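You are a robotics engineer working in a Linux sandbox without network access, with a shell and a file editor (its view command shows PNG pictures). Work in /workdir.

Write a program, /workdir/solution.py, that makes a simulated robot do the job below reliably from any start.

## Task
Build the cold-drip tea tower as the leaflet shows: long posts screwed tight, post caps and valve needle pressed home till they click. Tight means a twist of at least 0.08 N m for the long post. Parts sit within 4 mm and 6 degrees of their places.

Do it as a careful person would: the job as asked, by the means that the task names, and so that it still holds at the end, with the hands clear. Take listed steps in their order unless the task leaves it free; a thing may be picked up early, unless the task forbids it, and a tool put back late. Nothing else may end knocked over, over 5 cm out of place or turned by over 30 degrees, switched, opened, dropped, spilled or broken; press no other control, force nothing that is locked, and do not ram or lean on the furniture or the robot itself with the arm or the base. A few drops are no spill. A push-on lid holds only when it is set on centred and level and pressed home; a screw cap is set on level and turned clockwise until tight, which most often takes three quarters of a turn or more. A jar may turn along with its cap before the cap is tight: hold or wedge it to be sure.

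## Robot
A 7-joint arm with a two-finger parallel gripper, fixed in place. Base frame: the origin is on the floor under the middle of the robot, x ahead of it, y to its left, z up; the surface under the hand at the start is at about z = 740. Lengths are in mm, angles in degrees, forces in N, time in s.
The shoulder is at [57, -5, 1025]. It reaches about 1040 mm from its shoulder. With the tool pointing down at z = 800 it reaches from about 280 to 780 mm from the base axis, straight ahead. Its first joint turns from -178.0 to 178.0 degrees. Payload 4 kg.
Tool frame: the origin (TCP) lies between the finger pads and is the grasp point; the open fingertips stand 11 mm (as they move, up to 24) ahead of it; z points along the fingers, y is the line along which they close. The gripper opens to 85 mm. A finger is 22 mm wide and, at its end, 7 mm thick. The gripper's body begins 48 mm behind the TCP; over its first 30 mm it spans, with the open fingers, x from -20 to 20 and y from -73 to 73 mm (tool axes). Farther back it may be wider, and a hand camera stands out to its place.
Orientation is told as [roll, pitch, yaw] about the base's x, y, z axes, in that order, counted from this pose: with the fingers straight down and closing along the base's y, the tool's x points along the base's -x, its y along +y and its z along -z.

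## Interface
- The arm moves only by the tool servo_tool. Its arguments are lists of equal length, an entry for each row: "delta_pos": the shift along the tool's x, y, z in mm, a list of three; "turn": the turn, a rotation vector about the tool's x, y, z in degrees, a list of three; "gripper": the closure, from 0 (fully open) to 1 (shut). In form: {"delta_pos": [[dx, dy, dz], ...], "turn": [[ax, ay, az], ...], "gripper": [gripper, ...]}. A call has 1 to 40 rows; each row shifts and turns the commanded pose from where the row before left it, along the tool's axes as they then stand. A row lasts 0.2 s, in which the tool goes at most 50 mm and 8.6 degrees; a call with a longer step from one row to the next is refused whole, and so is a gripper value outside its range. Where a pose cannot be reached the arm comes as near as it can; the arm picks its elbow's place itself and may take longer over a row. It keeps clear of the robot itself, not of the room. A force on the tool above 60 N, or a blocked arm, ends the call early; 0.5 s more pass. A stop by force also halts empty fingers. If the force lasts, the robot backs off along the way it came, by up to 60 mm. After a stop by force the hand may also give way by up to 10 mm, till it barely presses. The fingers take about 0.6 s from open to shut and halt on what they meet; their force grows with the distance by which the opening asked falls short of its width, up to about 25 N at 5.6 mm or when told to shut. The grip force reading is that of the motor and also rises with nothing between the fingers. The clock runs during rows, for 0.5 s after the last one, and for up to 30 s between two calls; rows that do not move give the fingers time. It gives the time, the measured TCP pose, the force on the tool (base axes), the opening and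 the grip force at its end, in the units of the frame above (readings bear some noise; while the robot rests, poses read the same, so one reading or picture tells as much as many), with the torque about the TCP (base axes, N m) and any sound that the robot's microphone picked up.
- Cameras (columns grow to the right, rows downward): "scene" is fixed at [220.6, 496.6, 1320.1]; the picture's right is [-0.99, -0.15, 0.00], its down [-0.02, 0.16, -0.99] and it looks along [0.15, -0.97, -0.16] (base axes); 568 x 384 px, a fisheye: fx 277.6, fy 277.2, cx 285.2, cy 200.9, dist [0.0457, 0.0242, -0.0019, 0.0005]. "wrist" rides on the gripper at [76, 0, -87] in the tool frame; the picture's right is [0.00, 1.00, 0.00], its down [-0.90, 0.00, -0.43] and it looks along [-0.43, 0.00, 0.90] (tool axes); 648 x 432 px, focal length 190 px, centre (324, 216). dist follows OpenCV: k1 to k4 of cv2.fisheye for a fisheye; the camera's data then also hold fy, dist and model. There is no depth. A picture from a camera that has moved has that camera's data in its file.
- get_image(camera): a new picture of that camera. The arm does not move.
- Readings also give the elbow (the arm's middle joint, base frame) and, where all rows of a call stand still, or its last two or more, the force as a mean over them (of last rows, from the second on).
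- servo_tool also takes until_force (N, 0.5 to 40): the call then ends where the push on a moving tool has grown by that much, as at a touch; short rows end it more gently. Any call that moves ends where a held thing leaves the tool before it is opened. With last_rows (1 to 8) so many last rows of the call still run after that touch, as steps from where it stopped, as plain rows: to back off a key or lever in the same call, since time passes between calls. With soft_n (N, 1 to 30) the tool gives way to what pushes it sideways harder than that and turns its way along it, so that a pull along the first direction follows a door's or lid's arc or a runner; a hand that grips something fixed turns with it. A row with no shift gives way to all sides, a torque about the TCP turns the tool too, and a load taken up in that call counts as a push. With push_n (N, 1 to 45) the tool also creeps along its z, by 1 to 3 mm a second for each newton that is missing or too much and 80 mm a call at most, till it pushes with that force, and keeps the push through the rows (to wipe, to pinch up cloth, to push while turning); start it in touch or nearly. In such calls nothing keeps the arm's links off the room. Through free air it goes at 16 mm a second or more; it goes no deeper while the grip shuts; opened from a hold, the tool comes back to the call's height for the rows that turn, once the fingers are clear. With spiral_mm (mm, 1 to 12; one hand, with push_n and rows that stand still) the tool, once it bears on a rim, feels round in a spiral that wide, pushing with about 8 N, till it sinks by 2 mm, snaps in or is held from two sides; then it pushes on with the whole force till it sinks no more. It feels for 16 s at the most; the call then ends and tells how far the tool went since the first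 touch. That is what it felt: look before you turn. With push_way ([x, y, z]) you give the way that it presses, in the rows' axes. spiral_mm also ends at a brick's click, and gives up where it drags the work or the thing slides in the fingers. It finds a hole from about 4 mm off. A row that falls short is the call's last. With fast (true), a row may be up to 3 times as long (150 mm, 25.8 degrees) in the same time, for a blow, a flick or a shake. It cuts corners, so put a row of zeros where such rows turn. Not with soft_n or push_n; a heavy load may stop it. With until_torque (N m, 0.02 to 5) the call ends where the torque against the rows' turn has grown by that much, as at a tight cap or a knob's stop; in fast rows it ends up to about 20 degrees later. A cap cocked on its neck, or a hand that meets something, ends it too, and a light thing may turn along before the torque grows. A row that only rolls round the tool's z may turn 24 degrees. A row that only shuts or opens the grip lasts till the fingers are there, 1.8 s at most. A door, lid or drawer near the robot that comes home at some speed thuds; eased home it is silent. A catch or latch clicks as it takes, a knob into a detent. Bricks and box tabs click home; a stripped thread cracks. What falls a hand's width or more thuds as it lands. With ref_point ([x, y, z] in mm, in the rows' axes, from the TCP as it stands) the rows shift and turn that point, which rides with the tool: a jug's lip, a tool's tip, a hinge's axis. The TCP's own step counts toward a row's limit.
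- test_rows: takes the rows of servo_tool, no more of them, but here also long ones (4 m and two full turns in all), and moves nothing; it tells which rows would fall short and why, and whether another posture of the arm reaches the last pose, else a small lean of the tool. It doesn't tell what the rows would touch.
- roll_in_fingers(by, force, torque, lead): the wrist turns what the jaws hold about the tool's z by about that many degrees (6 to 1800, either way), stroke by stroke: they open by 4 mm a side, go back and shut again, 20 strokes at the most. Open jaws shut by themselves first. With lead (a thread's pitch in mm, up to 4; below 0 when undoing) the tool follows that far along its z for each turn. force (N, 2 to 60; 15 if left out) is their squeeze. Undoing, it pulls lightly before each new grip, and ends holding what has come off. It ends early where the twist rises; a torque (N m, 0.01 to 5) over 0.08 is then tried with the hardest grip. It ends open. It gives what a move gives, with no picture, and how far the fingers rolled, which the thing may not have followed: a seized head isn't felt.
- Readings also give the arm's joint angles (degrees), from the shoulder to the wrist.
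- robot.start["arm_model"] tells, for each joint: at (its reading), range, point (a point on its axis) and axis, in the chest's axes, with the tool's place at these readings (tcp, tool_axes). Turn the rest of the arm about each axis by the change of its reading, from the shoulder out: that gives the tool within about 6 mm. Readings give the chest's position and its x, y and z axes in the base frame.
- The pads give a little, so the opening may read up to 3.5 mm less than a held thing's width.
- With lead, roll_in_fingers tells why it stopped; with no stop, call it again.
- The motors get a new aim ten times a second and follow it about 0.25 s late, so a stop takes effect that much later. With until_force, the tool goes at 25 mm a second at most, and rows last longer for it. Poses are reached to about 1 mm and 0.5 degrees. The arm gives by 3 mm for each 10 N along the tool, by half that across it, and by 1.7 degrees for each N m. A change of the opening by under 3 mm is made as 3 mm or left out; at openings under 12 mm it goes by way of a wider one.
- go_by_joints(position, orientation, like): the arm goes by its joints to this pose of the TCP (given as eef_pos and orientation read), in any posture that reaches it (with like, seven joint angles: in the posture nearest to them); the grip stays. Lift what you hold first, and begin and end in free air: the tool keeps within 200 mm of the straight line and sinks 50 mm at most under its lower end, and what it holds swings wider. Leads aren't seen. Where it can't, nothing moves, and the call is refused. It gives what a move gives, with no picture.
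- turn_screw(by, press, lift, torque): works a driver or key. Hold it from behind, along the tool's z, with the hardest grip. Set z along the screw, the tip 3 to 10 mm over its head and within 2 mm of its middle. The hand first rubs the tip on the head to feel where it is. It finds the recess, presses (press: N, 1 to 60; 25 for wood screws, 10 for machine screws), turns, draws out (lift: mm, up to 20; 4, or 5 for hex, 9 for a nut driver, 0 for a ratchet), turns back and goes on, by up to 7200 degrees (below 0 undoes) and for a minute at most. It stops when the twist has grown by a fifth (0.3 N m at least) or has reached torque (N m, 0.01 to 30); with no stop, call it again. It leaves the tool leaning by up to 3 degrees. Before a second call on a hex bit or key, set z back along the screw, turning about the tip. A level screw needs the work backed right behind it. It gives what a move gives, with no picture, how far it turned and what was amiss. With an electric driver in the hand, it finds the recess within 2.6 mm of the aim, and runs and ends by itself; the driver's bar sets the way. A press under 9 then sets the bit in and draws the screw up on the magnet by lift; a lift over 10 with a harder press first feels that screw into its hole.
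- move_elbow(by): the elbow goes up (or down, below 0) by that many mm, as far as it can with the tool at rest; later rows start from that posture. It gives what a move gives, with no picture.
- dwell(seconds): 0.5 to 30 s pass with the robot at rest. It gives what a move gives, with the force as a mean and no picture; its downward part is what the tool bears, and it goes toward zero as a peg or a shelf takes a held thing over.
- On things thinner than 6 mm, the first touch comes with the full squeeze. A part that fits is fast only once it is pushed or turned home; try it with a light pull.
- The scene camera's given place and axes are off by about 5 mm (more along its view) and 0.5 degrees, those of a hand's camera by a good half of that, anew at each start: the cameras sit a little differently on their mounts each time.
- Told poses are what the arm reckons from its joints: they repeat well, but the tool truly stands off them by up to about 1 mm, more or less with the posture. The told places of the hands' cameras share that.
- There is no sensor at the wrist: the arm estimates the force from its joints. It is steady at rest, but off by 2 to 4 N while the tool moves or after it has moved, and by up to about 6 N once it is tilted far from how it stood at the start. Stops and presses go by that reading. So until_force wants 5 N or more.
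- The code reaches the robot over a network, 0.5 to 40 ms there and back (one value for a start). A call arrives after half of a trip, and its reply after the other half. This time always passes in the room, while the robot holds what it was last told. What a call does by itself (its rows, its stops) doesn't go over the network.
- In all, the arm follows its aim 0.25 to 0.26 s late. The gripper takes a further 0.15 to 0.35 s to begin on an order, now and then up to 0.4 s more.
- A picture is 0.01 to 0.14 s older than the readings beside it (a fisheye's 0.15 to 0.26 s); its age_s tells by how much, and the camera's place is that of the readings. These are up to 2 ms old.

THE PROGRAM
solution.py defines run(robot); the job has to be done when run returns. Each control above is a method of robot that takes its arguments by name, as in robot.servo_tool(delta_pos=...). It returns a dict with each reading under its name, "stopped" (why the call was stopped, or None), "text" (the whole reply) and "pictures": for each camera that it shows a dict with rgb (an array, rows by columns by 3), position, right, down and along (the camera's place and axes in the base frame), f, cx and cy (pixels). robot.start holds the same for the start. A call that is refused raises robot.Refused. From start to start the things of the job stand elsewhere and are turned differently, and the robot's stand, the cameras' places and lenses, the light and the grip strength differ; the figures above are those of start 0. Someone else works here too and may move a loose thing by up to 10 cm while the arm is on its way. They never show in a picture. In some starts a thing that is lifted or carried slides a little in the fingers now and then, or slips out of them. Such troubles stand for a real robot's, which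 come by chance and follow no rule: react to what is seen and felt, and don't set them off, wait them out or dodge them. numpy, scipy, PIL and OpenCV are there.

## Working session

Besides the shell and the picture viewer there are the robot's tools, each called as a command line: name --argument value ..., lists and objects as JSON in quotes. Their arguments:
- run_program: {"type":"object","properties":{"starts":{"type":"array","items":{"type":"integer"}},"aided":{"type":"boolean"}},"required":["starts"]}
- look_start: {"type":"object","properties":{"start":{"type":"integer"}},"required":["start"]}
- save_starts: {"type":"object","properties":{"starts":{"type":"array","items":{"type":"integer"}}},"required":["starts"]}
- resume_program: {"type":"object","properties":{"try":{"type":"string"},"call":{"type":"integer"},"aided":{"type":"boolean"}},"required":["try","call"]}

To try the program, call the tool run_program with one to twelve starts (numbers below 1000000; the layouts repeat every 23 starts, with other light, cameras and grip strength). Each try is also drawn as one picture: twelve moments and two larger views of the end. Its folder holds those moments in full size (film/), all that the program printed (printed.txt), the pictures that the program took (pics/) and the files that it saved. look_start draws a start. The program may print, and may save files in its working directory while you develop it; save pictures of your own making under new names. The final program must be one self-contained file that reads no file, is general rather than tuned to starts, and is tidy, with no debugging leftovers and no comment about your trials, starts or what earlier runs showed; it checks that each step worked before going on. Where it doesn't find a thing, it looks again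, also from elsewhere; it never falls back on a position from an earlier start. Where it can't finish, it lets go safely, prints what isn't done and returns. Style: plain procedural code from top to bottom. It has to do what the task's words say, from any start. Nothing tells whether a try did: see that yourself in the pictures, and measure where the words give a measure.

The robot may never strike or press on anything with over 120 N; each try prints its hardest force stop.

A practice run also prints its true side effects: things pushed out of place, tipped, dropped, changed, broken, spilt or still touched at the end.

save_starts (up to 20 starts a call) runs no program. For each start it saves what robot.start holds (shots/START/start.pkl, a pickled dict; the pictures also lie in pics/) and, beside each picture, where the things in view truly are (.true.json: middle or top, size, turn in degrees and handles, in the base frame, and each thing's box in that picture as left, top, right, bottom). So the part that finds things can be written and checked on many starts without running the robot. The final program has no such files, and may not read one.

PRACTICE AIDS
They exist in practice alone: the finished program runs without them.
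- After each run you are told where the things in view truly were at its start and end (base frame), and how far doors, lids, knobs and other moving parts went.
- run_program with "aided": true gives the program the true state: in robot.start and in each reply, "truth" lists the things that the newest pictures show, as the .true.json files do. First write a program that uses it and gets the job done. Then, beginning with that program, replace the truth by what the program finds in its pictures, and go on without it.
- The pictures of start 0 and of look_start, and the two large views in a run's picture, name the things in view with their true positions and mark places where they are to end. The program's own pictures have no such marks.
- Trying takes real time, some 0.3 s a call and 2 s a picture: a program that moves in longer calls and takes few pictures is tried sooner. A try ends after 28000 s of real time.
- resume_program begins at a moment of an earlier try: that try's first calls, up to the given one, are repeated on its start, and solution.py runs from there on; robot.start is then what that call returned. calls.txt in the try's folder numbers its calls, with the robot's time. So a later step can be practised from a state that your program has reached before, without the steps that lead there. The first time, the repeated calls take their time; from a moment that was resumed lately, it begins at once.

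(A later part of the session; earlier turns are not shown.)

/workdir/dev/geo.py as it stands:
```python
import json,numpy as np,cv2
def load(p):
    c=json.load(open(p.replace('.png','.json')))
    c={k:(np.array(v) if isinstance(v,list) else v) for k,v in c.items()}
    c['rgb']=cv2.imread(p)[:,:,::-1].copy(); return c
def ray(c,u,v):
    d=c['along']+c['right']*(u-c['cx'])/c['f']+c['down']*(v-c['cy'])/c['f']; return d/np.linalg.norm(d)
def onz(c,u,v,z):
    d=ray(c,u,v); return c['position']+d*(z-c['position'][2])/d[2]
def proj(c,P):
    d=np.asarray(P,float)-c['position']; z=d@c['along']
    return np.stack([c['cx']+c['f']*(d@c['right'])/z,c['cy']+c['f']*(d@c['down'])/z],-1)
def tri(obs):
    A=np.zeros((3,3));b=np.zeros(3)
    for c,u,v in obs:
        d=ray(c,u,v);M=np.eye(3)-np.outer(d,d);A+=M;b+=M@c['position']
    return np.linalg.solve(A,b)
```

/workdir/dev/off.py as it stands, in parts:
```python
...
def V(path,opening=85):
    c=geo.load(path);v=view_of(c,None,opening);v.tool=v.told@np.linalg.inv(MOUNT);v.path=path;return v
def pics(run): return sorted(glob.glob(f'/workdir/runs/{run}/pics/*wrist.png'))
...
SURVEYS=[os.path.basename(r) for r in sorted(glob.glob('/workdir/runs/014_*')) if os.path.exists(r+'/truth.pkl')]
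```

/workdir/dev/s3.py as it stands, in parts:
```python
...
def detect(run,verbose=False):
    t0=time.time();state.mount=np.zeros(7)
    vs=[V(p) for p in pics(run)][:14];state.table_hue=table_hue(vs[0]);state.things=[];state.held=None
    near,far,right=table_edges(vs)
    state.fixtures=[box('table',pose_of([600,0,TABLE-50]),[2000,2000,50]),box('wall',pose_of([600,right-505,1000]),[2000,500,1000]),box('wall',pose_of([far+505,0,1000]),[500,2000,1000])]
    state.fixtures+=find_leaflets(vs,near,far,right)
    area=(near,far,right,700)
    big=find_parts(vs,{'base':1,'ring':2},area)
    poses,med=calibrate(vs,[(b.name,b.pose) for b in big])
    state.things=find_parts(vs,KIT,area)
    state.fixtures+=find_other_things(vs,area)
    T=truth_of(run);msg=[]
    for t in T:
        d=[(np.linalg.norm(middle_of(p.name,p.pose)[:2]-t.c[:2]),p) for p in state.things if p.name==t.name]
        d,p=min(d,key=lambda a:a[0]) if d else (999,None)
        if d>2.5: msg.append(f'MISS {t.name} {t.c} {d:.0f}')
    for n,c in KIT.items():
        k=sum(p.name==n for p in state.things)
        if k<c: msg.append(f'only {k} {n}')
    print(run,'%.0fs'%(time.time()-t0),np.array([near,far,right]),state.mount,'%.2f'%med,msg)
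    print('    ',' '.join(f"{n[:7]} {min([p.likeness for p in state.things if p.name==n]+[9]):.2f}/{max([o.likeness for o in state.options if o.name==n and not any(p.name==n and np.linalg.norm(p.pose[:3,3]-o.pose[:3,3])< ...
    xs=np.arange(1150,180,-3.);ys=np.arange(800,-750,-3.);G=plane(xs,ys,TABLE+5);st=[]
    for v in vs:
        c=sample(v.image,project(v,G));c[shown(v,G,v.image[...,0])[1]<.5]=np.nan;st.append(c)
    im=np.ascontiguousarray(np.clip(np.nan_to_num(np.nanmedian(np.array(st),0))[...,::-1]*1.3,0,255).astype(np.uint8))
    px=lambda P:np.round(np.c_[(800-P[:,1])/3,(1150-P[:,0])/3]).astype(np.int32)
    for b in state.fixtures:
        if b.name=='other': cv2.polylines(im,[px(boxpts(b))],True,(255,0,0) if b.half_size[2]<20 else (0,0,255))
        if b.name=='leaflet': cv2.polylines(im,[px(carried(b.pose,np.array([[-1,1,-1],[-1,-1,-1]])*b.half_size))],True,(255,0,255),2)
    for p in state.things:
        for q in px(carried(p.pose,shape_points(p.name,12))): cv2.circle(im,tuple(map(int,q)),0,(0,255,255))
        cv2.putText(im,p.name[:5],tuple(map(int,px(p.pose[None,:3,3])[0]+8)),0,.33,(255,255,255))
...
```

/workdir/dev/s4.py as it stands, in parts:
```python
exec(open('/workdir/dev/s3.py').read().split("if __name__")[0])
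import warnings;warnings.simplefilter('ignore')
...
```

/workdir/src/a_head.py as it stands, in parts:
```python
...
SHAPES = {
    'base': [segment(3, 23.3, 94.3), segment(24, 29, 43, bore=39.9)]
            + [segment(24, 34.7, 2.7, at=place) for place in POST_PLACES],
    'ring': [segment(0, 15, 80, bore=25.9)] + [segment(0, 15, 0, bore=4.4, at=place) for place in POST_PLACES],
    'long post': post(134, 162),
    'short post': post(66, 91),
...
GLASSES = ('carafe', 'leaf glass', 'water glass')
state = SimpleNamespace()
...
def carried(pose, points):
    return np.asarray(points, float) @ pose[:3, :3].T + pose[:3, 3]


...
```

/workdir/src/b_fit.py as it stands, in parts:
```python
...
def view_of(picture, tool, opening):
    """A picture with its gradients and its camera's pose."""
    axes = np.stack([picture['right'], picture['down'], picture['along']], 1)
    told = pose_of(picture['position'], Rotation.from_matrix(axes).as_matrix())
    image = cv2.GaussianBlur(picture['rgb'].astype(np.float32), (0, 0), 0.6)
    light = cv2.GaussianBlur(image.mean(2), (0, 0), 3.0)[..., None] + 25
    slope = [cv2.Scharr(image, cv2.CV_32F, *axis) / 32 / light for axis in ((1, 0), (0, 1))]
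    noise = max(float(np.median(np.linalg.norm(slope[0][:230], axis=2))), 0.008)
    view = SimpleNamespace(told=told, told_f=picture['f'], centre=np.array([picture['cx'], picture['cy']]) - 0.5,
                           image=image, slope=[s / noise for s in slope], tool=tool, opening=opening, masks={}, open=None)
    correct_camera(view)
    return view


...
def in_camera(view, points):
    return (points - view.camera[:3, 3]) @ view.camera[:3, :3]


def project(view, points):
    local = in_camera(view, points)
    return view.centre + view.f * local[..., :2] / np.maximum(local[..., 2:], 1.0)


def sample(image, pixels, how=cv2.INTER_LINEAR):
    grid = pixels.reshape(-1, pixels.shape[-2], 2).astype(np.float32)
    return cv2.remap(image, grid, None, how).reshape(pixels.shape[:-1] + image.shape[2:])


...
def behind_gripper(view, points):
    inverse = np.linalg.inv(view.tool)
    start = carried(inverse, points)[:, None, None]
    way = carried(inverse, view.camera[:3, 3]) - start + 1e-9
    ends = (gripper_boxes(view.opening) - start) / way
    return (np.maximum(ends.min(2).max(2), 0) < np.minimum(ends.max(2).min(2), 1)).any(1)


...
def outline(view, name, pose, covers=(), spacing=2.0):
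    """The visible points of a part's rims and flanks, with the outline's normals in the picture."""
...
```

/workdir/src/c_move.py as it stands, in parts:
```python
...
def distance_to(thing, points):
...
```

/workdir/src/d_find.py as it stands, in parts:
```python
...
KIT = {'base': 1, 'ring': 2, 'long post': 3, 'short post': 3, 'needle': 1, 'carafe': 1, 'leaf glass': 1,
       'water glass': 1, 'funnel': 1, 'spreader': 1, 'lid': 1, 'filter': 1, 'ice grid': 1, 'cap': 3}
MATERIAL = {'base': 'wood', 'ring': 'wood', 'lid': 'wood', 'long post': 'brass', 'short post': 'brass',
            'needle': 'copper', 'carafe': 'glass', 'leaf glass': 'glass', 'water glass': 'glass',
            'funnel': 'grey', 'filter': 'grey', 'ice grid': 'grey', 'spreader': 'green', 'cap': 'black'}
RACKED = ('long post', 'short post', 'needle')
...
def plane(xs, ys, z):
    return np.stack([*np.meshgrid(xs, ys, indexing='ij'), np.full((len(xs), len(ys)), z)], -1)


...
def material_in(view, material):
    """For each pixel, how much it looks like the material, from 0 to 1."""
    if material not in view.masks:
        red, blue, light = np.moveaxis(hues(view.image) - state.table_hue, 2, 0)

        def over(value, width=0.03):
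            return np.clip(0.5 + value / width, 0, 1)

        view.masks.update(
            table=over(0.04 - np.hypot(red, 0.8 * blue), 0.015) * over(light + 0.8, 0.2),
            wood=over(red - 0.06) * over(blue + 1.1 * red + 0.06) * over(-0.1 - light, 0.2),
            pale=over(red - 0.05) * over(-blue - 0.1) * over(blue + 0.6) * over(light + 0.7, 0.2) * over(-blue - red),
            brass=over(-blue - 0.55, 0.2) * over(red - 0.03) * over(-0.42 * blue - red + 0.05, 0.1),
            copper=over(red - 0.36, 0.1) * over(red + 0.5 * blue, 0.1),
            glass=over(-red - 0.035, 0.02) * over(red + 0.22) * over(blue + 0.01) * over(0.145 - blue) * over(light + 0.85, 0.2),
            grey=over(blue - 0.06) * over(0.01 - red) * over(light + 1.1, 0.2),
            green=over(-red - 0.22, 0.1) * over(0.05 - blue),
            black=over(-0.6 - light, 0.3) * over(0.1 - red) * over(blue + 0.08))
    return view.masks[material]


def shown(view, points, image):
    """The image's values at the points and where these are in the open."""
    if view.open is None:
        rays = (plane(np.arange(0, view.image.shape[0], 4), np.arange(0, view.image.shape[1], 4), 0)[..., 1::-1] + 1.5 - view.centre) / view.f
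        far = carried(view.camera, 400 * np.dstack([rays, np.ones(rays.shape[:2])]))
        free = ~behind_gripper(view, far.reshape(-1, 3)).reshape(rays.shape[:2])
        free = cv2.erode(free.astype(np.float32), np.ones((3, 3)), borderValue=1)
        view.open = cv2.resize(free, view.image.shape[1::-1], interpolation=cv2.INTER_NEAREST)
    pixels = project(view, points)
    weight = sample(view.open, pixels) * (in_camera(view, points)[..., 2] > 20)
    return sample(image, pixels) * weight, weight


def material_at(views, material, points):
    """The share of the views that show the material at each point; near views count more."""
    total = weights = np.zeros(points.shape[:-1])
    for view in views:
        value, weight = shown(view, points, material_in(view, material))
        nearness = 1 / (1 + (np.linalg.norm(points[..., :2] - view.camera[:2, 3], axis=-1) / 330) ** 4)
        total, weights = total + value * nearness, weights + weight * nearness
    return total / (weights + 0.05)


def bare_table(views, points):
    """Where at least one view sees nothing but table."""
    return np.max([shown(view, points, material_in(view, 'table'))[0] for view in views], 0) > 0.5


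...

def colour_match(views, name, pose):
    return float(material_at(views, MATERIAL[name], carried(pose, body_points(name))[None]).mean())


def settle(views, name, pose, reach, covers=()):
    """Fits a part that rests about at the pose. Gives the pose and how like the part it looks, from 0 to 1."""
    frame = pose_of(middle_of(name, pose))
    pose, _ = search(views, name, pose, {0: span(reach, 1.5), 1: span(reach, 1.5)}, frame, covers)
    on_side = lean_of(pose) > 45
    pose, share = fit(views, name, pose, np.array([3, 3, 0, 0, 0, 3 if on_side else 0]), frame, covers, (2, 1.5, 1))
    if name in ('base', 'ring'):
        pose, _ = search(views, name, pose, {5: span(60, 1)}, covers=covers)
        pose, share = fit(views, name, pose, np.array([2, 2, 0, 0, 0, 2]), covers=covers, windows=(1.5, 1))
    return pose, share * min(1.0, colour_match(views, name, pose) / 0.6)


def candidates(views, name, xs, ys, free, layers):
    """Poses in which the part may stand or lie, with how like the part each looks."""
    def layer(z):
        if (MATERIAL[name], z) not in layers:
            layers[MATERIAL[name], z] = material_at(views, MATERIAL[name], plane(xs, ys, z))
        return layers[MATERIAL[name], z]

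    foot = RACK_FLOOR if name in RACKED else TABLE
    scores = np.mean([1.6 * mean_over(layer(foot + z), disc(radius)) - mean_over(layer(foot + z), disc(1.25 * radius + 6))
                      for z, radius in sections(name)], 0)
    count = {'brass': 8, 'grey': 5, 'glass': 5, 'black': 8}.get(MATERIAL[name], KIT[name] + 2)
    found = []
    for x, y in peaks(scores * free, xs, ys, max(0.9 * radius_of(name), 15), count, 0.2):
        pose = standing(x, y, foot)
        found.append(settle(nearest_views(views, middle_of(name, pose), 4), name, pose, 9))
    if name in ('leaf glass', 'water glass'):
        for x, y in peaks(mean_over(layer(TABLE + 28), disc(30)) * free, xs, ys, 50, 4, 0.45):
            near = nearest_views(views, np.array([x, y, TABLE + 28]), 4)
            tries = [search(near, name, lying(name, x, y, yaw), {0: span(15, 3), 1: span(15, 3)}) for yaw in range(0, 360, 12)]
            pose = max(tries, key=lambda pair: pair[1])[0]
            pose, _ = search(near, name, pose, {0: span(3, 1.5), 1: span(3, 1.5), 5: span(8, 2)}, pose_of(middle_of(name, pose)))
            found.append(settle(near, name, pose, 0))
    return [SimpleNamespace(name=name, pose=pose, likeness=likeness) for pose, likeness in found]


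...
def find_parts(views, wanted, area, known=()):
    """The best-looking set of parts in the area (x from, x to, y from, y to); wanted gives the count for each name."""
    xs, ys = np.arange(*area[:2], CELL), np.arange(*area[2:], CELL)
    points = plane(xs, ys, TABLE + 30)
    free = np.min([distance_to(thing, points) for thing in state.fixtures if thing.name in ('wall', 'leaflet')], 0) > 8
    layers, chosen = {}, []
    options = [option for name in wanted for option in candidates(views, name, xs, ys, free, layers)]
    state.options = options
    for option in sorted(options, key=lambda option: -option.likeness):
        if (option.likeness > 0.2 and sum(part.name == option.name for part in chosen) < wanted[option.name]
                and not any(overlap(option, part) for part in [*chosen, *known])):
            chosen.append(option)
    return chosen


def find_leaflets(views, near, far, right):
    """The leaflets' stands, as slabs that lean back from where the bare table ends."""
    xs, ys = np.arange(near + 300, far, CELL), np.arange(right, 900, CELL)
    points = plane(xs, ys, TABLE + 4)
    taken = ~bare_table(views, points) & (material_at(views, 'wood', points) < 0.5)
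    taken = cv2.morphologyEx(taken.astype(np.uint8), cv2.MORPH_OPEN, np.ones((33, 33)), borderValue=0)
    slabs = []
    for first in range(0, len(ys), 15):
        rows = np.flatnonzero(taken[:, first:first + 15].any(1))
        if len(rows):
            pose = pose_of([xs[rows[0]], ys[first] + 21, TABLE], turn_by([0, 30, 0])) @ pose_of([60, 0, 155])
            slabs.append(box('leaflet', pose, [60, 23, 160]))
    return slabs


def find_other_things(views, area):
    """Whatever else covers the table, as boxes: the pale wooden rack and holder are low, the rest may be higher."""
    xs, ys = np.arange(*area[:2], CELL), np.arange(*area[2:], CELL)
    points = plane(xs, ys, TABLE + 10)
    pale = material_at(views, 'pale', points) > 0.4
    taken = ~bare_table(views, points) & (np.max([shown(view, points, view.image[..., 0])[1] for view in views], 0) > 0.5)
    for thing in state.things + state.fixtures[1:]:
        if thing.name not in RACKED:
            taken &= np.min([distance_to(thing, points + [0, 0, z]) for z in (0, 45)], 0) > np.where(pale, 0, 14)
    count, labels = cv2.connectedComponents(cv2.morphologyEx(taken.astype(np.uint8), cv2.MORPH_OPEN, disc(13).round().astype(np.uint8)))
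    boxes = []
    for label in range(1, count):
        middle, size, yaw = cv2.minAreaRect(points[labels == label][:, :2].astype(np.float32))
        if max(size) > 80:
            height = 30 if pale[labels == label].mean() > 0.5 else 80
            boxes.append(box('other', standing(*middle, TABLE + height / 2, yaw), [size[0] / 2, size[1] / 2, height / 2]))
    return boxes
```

View /workdir/v/a.png

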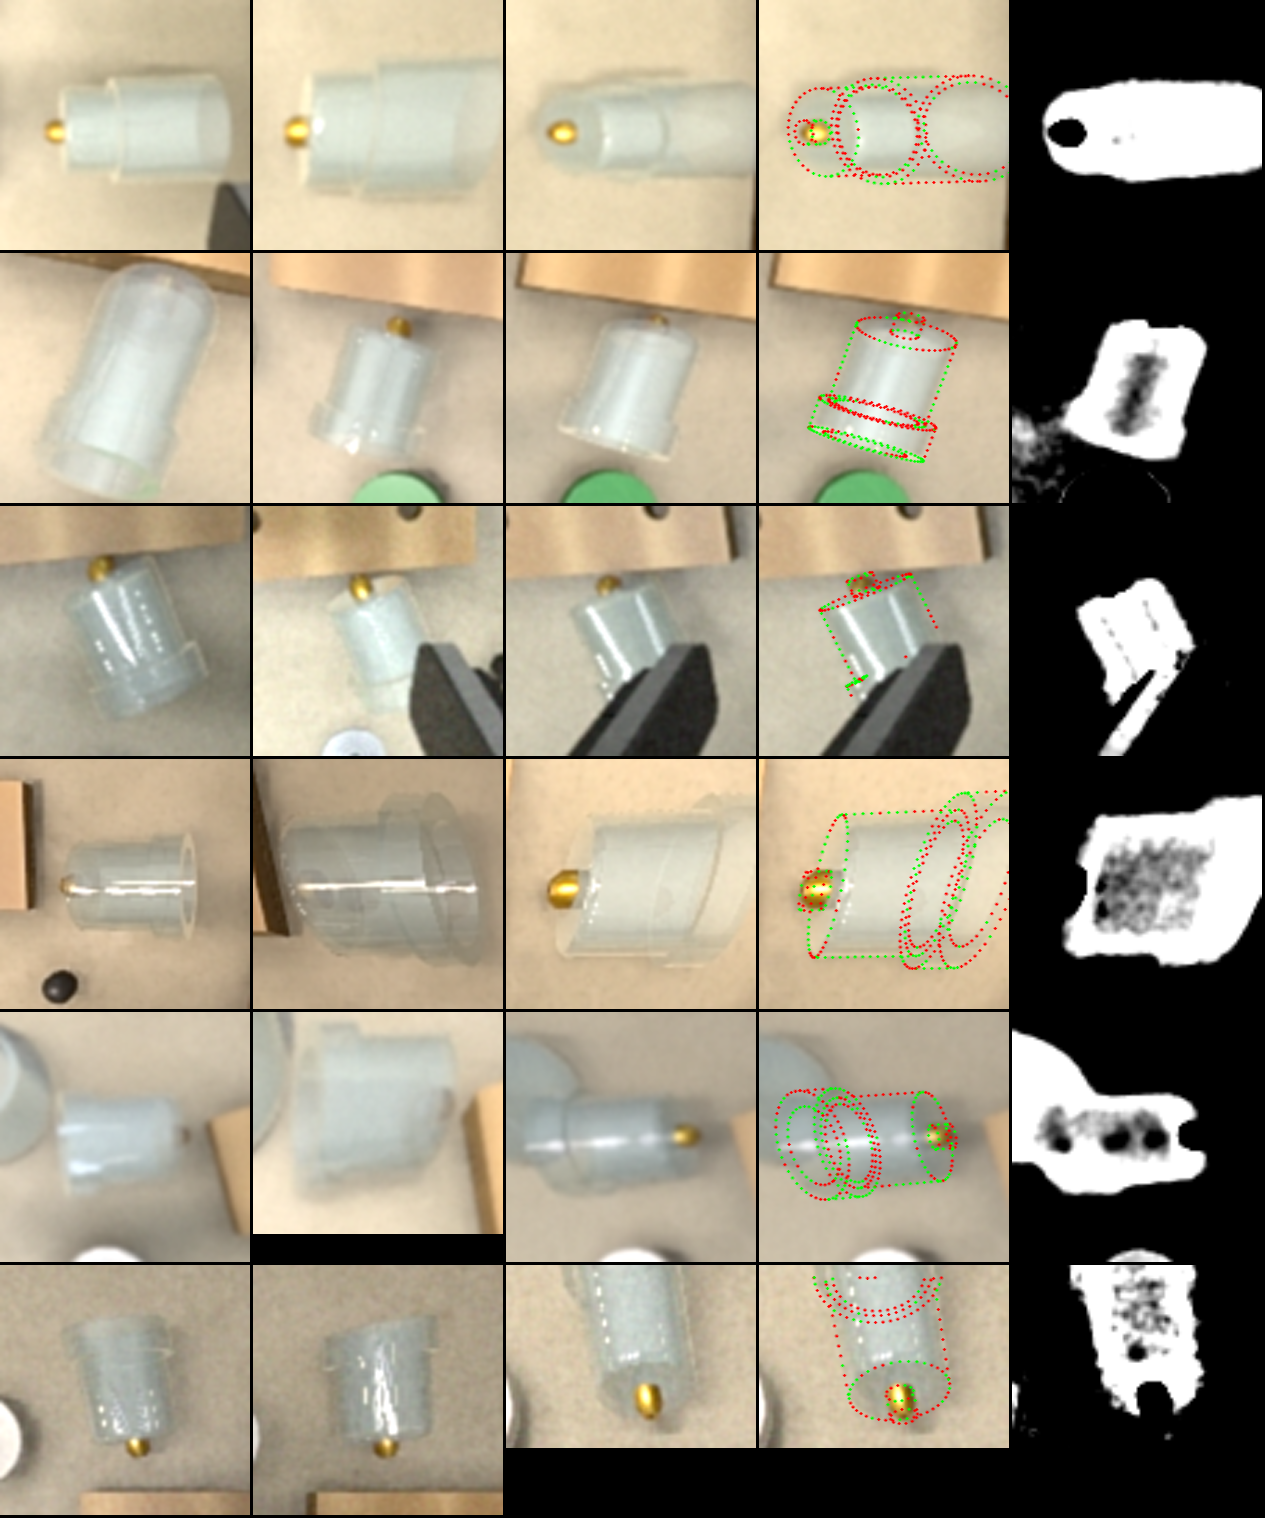

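```bash
cd /workdir && python - <<'E'
s=open('src/d_find.py').read()
s=s.replace("over(0.145 - blue)","over(0.2 - blue)")
s=s.replace('''def bare_table(views, points):
    """Where at least one view sees nothing but table."""
    return np.max([shown(view, points, material_in(view, 'table'))[0] for view in views], 0) > 0.5
''','''def bare_table(views, points):
    return material_at(views, 'table', points) > 0.25
''')
a=s.index("def colour_match");b=s.index("def settle")
s=s[:a]+'''def silhouette(view, name, pose):
    mask = np.zeros(view.image.shape[:2], np.uint8)
    angle = np.linspace(0, 2 * np.pi, 24, endpoint=False)
    circle = np.c_[np.cos(angle), np.sin(angle)]
    for piece in SHAPES[name]:
        rims = carried(pose, np.r_[np.c_[piece.at + piece.r0 * circle, piece.z0 + 0 * angle],
                                   np.c_[piece.at + piece.r1 * circle, piece.z1 + 0 * angle]])
        if in_camera(view, rims)[:, 2].min() > 10:
            cv2.fillConvexPoly(mask, cv2.convexHull(np.round(16 * project(view, rims)).astype(np.int32)), 1, shift=4)
    return mask


def colour_match(views, name, pose, covers=()):
    """How much of the part's silhouette shows its material, and how much of a band round it does."""
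    sums = np.zeros((2, 2))
    for view in views:
        free = open_pixels(view) > 0
        for cover in covers:
            free &= silhouette(view, *cover) == 0
        body = silhouette(view, name, pose)
        core, near, far = (cv2.erode(body, np.ones((3, 3))), *(cv2.dilate(body, np.ones((k, k))) for k in (3, 9)))
        for row, region in enumerate((core > 0, far > near)):
            values = material_in(view, MATERIAL[name])[region & free]
            sums[row] += values.sum(), len(values)
    return sums[:, 0] / (sums[:, 1] + 10)


def likeness(views, name, pose, share, covers=()):
    """How like the part the pictures look at the pose, from 0 to 1; share tells of its outline."""
    inside, outside = colour_match(views, name, pose, covers)
    return min(1.0, share * (1.5 if name in GLASSES else 1)) * min(1.0, inside / (0.9 if name in GLASSES else 0.6)) * (1 - 0.8 * outside)


'''+s[b:]
s=s.replace("    return pose, share * min(1.0, colour_match(views, name, pose) / 0.6)","    return pose, likeness(views, name, pose, share, covers)")
s=s.replace("likeness=likeness) for pose, likeness in found]","likeness=alike) for pose, alike in found]")
a=s.index("def shown");b=s.index("def material_at")
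s=s[:a]+'''def open_pixels(view):
    """The pixels that the gripper does not cover."""
    if 'open' not in view.masks:
        height, width = view.image.shape[:2]
        rays = (plane(np.arange(0, height, 4), np.arange(0, width, 4), 0)[..., 1::-1] + 1.5 - view.centre) / view.f
        far = carried(view.camera, 400 * np.dstack([rays, np.ones(rays.shape[:2])]))
        free = ~behind_gripper(view, far.reshape(-1, 3)).reshape(rays.shape[:2])
        free = cv2.erode(free.astype(np.float32), np.ones((3, 3)), borderValue=1)
        view.masks['open'] = cv2.resize(free, (width, height), interpolation=cv2.INTER_NEAREST)
    return view.masks['open']


def shown(view, points):
    return sample(open_pixels(view), project(view, points)) * (in_camera(view, points)[..., 2] > 20)


'''+s[b:]
s=s.replace('''        value, weight = shown(view, points, material_in(view, material))
        nearness = 1 / (1 + (np.linalg.norm(points[..., :2] - view.camera[:2, 3], axis=-1) / 330) ** 4)
        total, weights = total + value * nearness, weights + weight * nearness
''','''        weight = shown(view, points) / (1 + (np.linalg.norm(points[..., :2] - view.camera[:2, 3], axis=-1) / 330) ** 4)
        total, weights = total + weight * sample(material_in(view, material), project(view, points)), weights + weight
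''')
s=s.replace("np.max([shown(view, points, view.image[..., 0])[1] for view in views], 0)","np.max([shown(view, points) for view in views], 0)")
s=s.replace("xs, ys, 50, 4, 0.45)","xs, ys, 28, 7, 0.55)")
s=s.replace("'brass': 8","'brass': 10")
open('src/d_find.py','w').write(s)
s=open('src/b_fit.py').read()
s=s.replace("masks={}, open=None)","masks={})")
open('src/b_fit.py','w').write(s)
s=open('dev/s3.py').read()
s=s.replace("c[shown(v,G,v.image[...,0])[1]<.5]","c[shown(v,G)<.5]")
open('dev/s3.py','w').write(s)
E
python dev/s3.py; python - <<'E'
exec(open('/workdir/dev/off.py').read())
for r in SURVEYS[:6]:
    v=V(pics(r)[10]);S=v.slope[0][20:120,330:520].reshape(-1,3);S=S[np.linalg.norm(S,axis=1)<3]
    w,U=np.linalg.eigh(np.cov(S.T));print(r,np.sqrt(w),U[:,2])
E
```

```text
014_start23 15s [ 274.  982. -634.] [ 1.09 -2.22  3.84 -0.03 -0.2  -0.24 -0.46] 0.26 []
     base 0.82/0.19 ring 0.92/0.13 long po 0.77/0.12 short p 0.57/0.39 needle 0.78/0.18 carafe 0.73/0.19 leaf gl 0.63/0.37 water g 0.66/0.32 funnel 0.87/0.42 spreade 0.77/0.15 lid 0.86/0.14 filter 0.71/0.30 ice gri 0.80/0.44 cap 0.94/0.33
014_start24 13s [ 322. 1018. -580.] [ 1.37  0.31  0.38 -0.17 -0.01 -0.05  0.32] 0.36 []
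     base 0.82/0.14 ring 0.83/0.12 long po 0.56/0.09 short p 0.58/0.27 needle 0.59/0.10 carafe 0.75/0.21 leaf gl 0.66/0.22 water g 0.60/0.35 funnel 0.79/0.38 spreade 0.81/0.16 lid 0.74/0.16 filter 0.65/0.32 ice gri 0.68/0.37 cap 0.69/0.26
014_start26 15s [ 322. 1018. -676.] [ 0.36 -2.12  3.03 -0.12  0.42 -0.04 -0.32] 0.25 []
     base 0.84/0.21 ring 0.90/0.15 long po 0.75/0.16 short p 0.62/0.40 needle 0.59/0.14 carafe 0.97/0.31 leaf gl 0.86/0.41 water g 0.70/0.41 funnel 0.77/0.33 spreade 0.82/0.18 lid 0.76/0.13 filter 0.76/0.36 ice gri 0.71/0.39 cap 0.82/0.20
014_start27 13s [ 268.  982. -592.] [-3.3  -1.97  3.44  0.27 -0.28  0.26  0.09] 0.27 ['MISS leaf glass [ 529. -297.  767.] 648']
     base 0.86/0.17 ring 0.92/0.10 long po 0.74/0.12 short p 0.64/0.35 needle 0.78/0.11 carafe 0.93/0.23 leaf gl 0.26/0.44 water g 0.75/0.25 funnel 0.81/0.47 spreade 0.78/0.14 lid 0.83/0.12 filter 0.69/0.32 ice gri 0.73/0.40 cap 0.93/0.33
014_start28 12s [ 376. 1018. -634.] [-2.46  0.05  0.11  0.2   0.13 -0.06 -0.71] 0.33 []
     base 0.82/0.15 ring 0.85/0.11 long po 0.60/0.19 short p 0.57/0.36 needle 0.56/0.10 carafe 0.67/0.24 leaf gl 0.66/0.31 water g 0.65/0.45 funnel 0.79/0.41 spreade 0.75/0.13 lid 0.79/0.14 filter 0.70/0.28 ice gri 0.56/0.39 cap 0.65/0.20
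014_start31 13s [ 226.  928. -526.] [ 2.12  0.48 -0.9   0.03  0.18 -0.4   0.12] 0.29 []
     base 0.86/0.23 ring 0.90/0.12 long po 0.71/0.35 short p 0.65/0.40 needle 0.69/0.16 carafe 0.87/0.24 leaf gl 0.68/0.35 water g 0.57/0.27 funnel 0.80/0.38 spreade 0.83/0.19 lid 0.86/0.14 filter 0.80/0.28 ice gri 0.70/0.41 cap 0.87/0.26
014_start32 12s [ 226.  928. -526.] [ 3.73  3.3  -2.44 -0.01  0.1  -0.11 -0.16] 0.19 []
     base 0.83/0.21 ring 0.92/0.14 long po 0.82/0.11 short p 0.71/0.47 needle 0.76/0.17 carafe 0.98/0.30 leaf gl 0.78/0.44 water g 0.82/0.34 funnel 0.83/0.43 spreade 0.84/0.17 lid 0.85/0.13 filter 0.79/0.36 ice gri 0.84/0.45 cap 0.95/0.36
014_start33 12s [ 376. 1018. -580.] [ 0.42 -1.85  5.83 -0.31  0.02  0.23 -0.23] 0.33 ['only 2 long post']
     base 0.87/0.17 ring 0.82/0.12 long po 0.64/0.16 short p 0.59/0.27 needle 0.55/0.10 carafe 0.63/0.20 leaf gl 0.66/0.29 water g 0.52/0.28 funnel 0.84/0.32 spreade 0.72/0.15 lid 0.73/0.10 filter 0.71/0.24 ice gri 0.61/0.36 cap 0.63/0.27
014_start34 12s [ 226.  928. -526.] [ 0.48 -0.21 -3.61 -0.07  0.25 -0.15 -0.08] 0.24 []
     base 0.87/0.20 ring 0.90/0.14 long po 0.68/0.36 short p 0.64/0.37 needle 0.75/0.18 carafe 0.82/0.25 leaf gl 0.79/0.39 water g 0.54/0.39 funnel 0.85/0.44 spreade 0.85/0.18 lid 0.84/0.14 filter 0.75/0.39 ice gri 0.78/0.40 cap 0.99/0.29
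014_start39 12s [ 328. 1024. -628.] [ 0.89  3.34 -0.23 -0.23  0.32  0.   -0.66] 0.36 []
     base 0.77/0.18 ring 0.84/0.11 long po 0.43/0.15 short p 0.53/0.28 needle 0.50/0.11 carafe 0.65/0.21 leaf gl 0.49/0.36 water g 0.54/0.22 funnel 0.81/0.33 spreade 0.72/0.11 lid 0.72/0.11 filter 0.69/0.25 ice gri 0.55/0.39 cap 0.58/0.21
014_start41 12s [ 322. 1018. -676.] [ 2.52 -1.61 -3.05 -0.   -0.39  0.14 -0.2 ] 0.23 []
     base 0.80/0.16 ring 0.90/0.12 long po 0.70/0.18 short p 0.58/0.42 needle 0.74/0.21 carafe 0.88/0.29 leaf gl 0.53/0.39 water g 0.60/0.30 funnel 0.88/0.38 spreade 0.78/0.14 lid 0.88/0.14 filter 0.77/0.32 ice gri 0.76/0.39 cap 0.90/0.38
014_start23 [0.35 0.4  1.14] [-0.61 -0.59 -0.53]
014_start24 [0.28 0.5  1.08] [-0.68 -0.59 -0.44]
014_start26 [0.28 0.37 1.08] [-0.62 -0.59 -0.52]
014_start27 [0.34 0.51 1.2 ] [-0.64 -0.59 -0.49]
014_start28 [0.35 0.43 1.17] [-0.62 -0.58 -0.52]
014_start31 [0.44 0.57 1.28] [-0.6  -0.59 -0.53]
```

View /workdir/v/a.png

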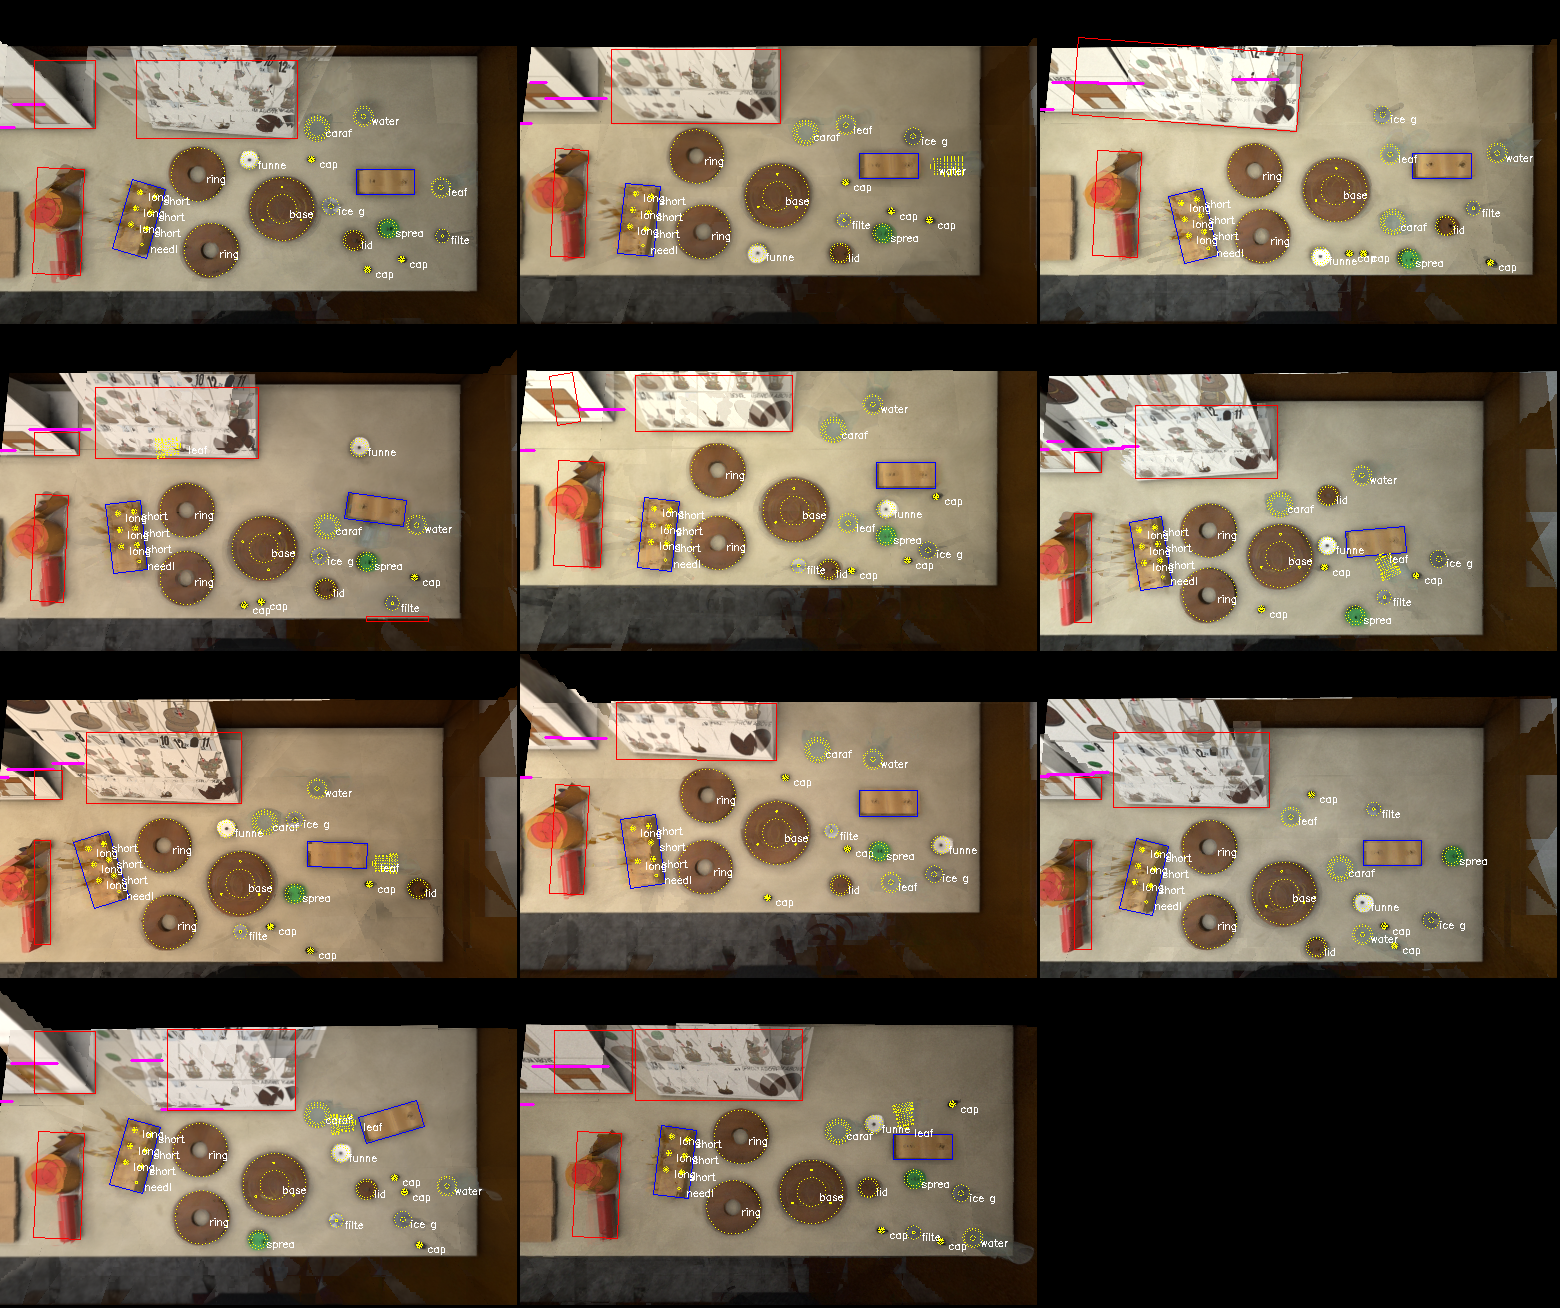

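```bash
cd /workdir && python - <<'E'
s=open('src/b_fit.py').read()
s=s.replace('''    light = cv2.GaussianBlur(image.mean(2), (0, 0), 3.0)[..., None] + 25
    slope = [cv2.Scharr(image, cv2.CV_32F, *axis) / 32 / light for axis in ((1, 0), (0, 1))]
    noise = max(float(np.median(np.linalg.norm(slope[0][:230], axis=2))), 0.008)
''','''    light = cv2.GaussianBlur(image, (0, 0), 3.0) + 25
    slope = [cv2.Scharr(image, cv2.CV_32F, *axis) / 32 / light for axis in ((1, 0), (0, 1))]
    slope = [2.2 * s - 1.2 * s.mean(2, keepdims=True) for s in slope]  # hue tells more than shading does
    noise = max(float(np.median(np.linalg.norm(slope[0][:230], axis=2))), 0.008)
''')
open('src/b_fit.py','w').write(s)
s=open('src/d_find.py').read()
s=s.replace("""    taken = ~bare_table(views, points) & (material_at(views, 'wood', points) < 0.5)
""","""    taken = ~bare_table(views, points)
    for thing in state.things:
        taken &= distance_to(thing, points) > 12
""")
s=s.replace("""    free = np.min([distance_to(thing, points) for thing in state.fixtures if thing.name in ('wall', 'leaflet')], 0) > 8
""","""    free = np.min([np.minimum(distance_to(thing, points), distance_to(thing, points + [0, 0, 130]) + 8)
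                   for thing in state.fixtures if thing.name in ('wall', 'leaflet')], 0) > 8
""")
s=s.replace("""    for thing in state.things + state.fixtures[1:]:
        if thing.name not in RACKED:
            taken &= np.min([distance_to(thing, points + [0, 0, z]) for z in (0, 45)], 0) > np.where(pale, 0, 14)
""","""    for thing in state.things + state.fixtures[1:]:
        if thing.name not in RACKED:
            taken &= np.min([distance_to(thing, points + [0, 0, z]) for z in (0, 45, 200)], 0) > np.where(pale, 0, 14)
""")
open('src/d_find.py','w').write(s)
s=open('dev/s3.py').read()
s=s.replace("    state.fixtures+=find_leaflets(vs,near,far,right)\n","").replace("    state.things=find_parts(vs,KIT,area)","    state.things=big;state.fixtures+=find_leaflets(vs,near,far,right)\n    state.things=find_parts(vs,KIT,area)")
open('dev/s3.py','w').write(s)
E
python dev/s3.py
```

```text
014_start23 13s [ 274.  982. -634.] [ 1.08 -2.18  4.03 -0.03 -0.2  -0.24 -0.52] 0.26 []
     base 0.85/0.17 ring 0.93/0.13 long po 0.71/0.17 short p 0.57/0.38 needle 0.73/0.20 carafe 0.74/0.19 leaf gl 0.68/0.35 water g 0.70/0.33 funnel 0.87/0.38 spreade 0.84/0.12 lid 0.85/0.11 filter 0.72/0.29 ice gri 0.80/0.39 cap 0.94/0.33
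014_start24 13s [ 322. 1018. -580.] [ 1.33  0.35  0.59 -0.16 -0.   -0.05  0.25] 0.37 []
     base 0.81/0.16 ring 0.83/0.12 long po 0.41/0.15 short p 0.57/0.25 needle 0.48/0.11 carafe 0.78/0.23 leaf gl 0.69/0.22 water g 0.61/0.36 funnel 0.79/0.36 spreade 0.86/0.15 lid 0.71/0.15 filter 0.66/0.27 ice gri 0.72/0.37 cap 0.71/0.23
014_start26 15s [ 322. 1018. -676.] [ 0.41 -2.06  3.21 -0.11  0.42 -0.04 -0.38] 0.25 []
     base 0.86/0.20 ring 0.91/0.14 long po 0.66/0.17 short p 0.66/0.38 needle 0.57/0.16 carafe 0.99/0.29 leaf gl 0.86/0.38 water g 0.71/0.38 funnel 0.77/0.28 spreade 0.86/0.17 lid 0.75/0.13 filter 0.74/0.32 ice gri 0.70/0.34 cap 0.82/0.15
014_start27 14s [ 268.  982. -592.] [-3.26 -1.97  3.43  0.27 -0.28  0.26  0.1 ] 0.28 ['MISS leaf glass [ 529. -297.  767.] 648']
     base 0.88/0.17 ring 0.94/0.11 long po 0.63/0.16 short p 0.62/0.30 needle 0.76/0.10 carafe 0.92/0.25 leaf gl 0.26/0.41 water g 0.77/0.24 funnel 0.81/0.42 spreade 0.85/0.12 lid 0.83/0.15 filter 0.70/0.32 ice gri 0.74/0.37 cap 0.93/0.35
014_start28 14s [ 376. 1018. -634.] [-2.42  0.14  0.44  0.22  0.13 -0.06 -0.83] 0.33 []
     base 0.84/0.14 ring 0.85/0.11 long po 0.39/0.21 short p 0.57/0.33 needle 0.49/0.12 carafe 0.70/0.23 leaf gl 0.68/0.30 water g 0.65/0.41 funnel 0.79/0.38 spreade 0.77/0.09 lid 0.79/0.12 filter 0.69/0.25 ice gri 0.57/0.37 cap 0.67/0.16
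014_start31 14s [ 226.  928. -526.] [ 2.13  0.53 -0.89  0.04  0.18 -0.4   0.12] 0.29 []
     base 0.87/0.21 ring 0.91/0.11 long po 0.59/0.33 short p 0.63/0.36 needle 0.61/0.19 carafe 0.88/0.21 leaf gl 0.63/0.31 water g 0.59/0.20 funnel 0.80/0.36 spreade 0.88/0.16 lid 0.85/0.14 filter 0.80/0.26 ice gri 0.71/0.33 cap 0.85/0.24
014_start32 14s [ 226.  928. -526.] [ 3.75  3.32 -2.48 -0.01  0.09 -0.11 -0.14] 0.20 []
     base 0.84/0.19 ring 0.94/0.13 long po 0.79/0.19 short p 0.71/0.47 needle 0.76/0.20 carafe 0.98/0.29 leaf gl 0.78/0.42 water g 0.82/0.33 funnel 0.84/0.40 spreade 0.89/0.15 lid 0.83/0.12 filter 0.79/0.33 ice gri 0.84/0.40 cap 0.95/0.30
014_start33 14s [ 376. 1018. -580.] [ 0.4  -1.77  6.15 -0.29  0.02  0.23 -0.34] 0.34 ['only 2 long post']
     base 0.87/0.15 ring 0.81/0.11 long po 0.41/0.19 short p 0.58/0.26 needle 0.50/0.10 carafe 0.65/0.18 leaf gl 0.68/0.30 water g 0.59/0.27 funnel 0.84/0.31 spreade 0.80/0.12 lid 0.74/0.08 filter 0.69/0.23 ice gri 0.62/0.32 cap 0.63/0.10
014_start34 14s [ 226.  928. -526.] [ 0.49 -0.19 -3.6  -0.07  0.25 -0.15 -0.08] 0.24 []
     base 0.88/0.17 ring 0.93/0.12 long po 0.63/0.37 short p 0.62/0.37 needle 0.76/0.17 carafe 0.83/0.23 leaf gl 0.80/0.40 water g 0.55/0.36 funnel 0.85/0.41 spreade 0.89/0.13 lid 0.84/0.14 filter 0.76/0.38 ice gri 0.79/0.38 cap 0.99/0.27
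014_start39 15s [ 328. 1024. -628.] [ 0.95  3.38 -0.06 -0.23  0.32  0.   -0.72] 0.38 []
     base 0.77/0.17 ring 0.85/0.12 long po 0.35/0.17 short p 0.43/0.22 needle 0.51/0.11 carafe 0.69/0.20 leaf gl 0.50/0.38 water g 0.58/0.24 funnel 0.81/0.35 spreade 0.83/0.12 lid 0.69/0.12 filter 0.69/0.24 ice gri 0.58/0.33 cap 0.58/0.18
014_start41 14s [ 322. 1018. -676.] [ 2.53 -1.61 -3.01 -0.   -0.39  0.14 -0.21] 0.23 []
     base 0.83/0.14 ring 0.90/0.11 long po 0.63/0.20 short p 0.61/0.40 needle 0.74/0.19 carafe 0.88/0.22 leaf gl 0.48/0.34 water g 0.55/0.27 funnel 0.88/0.36 spreade 0.87/0.11 lid 0.88/0.14 filter 0.79/0.31 ice gri 0.76/0.36 cap 0.90/0.30
```

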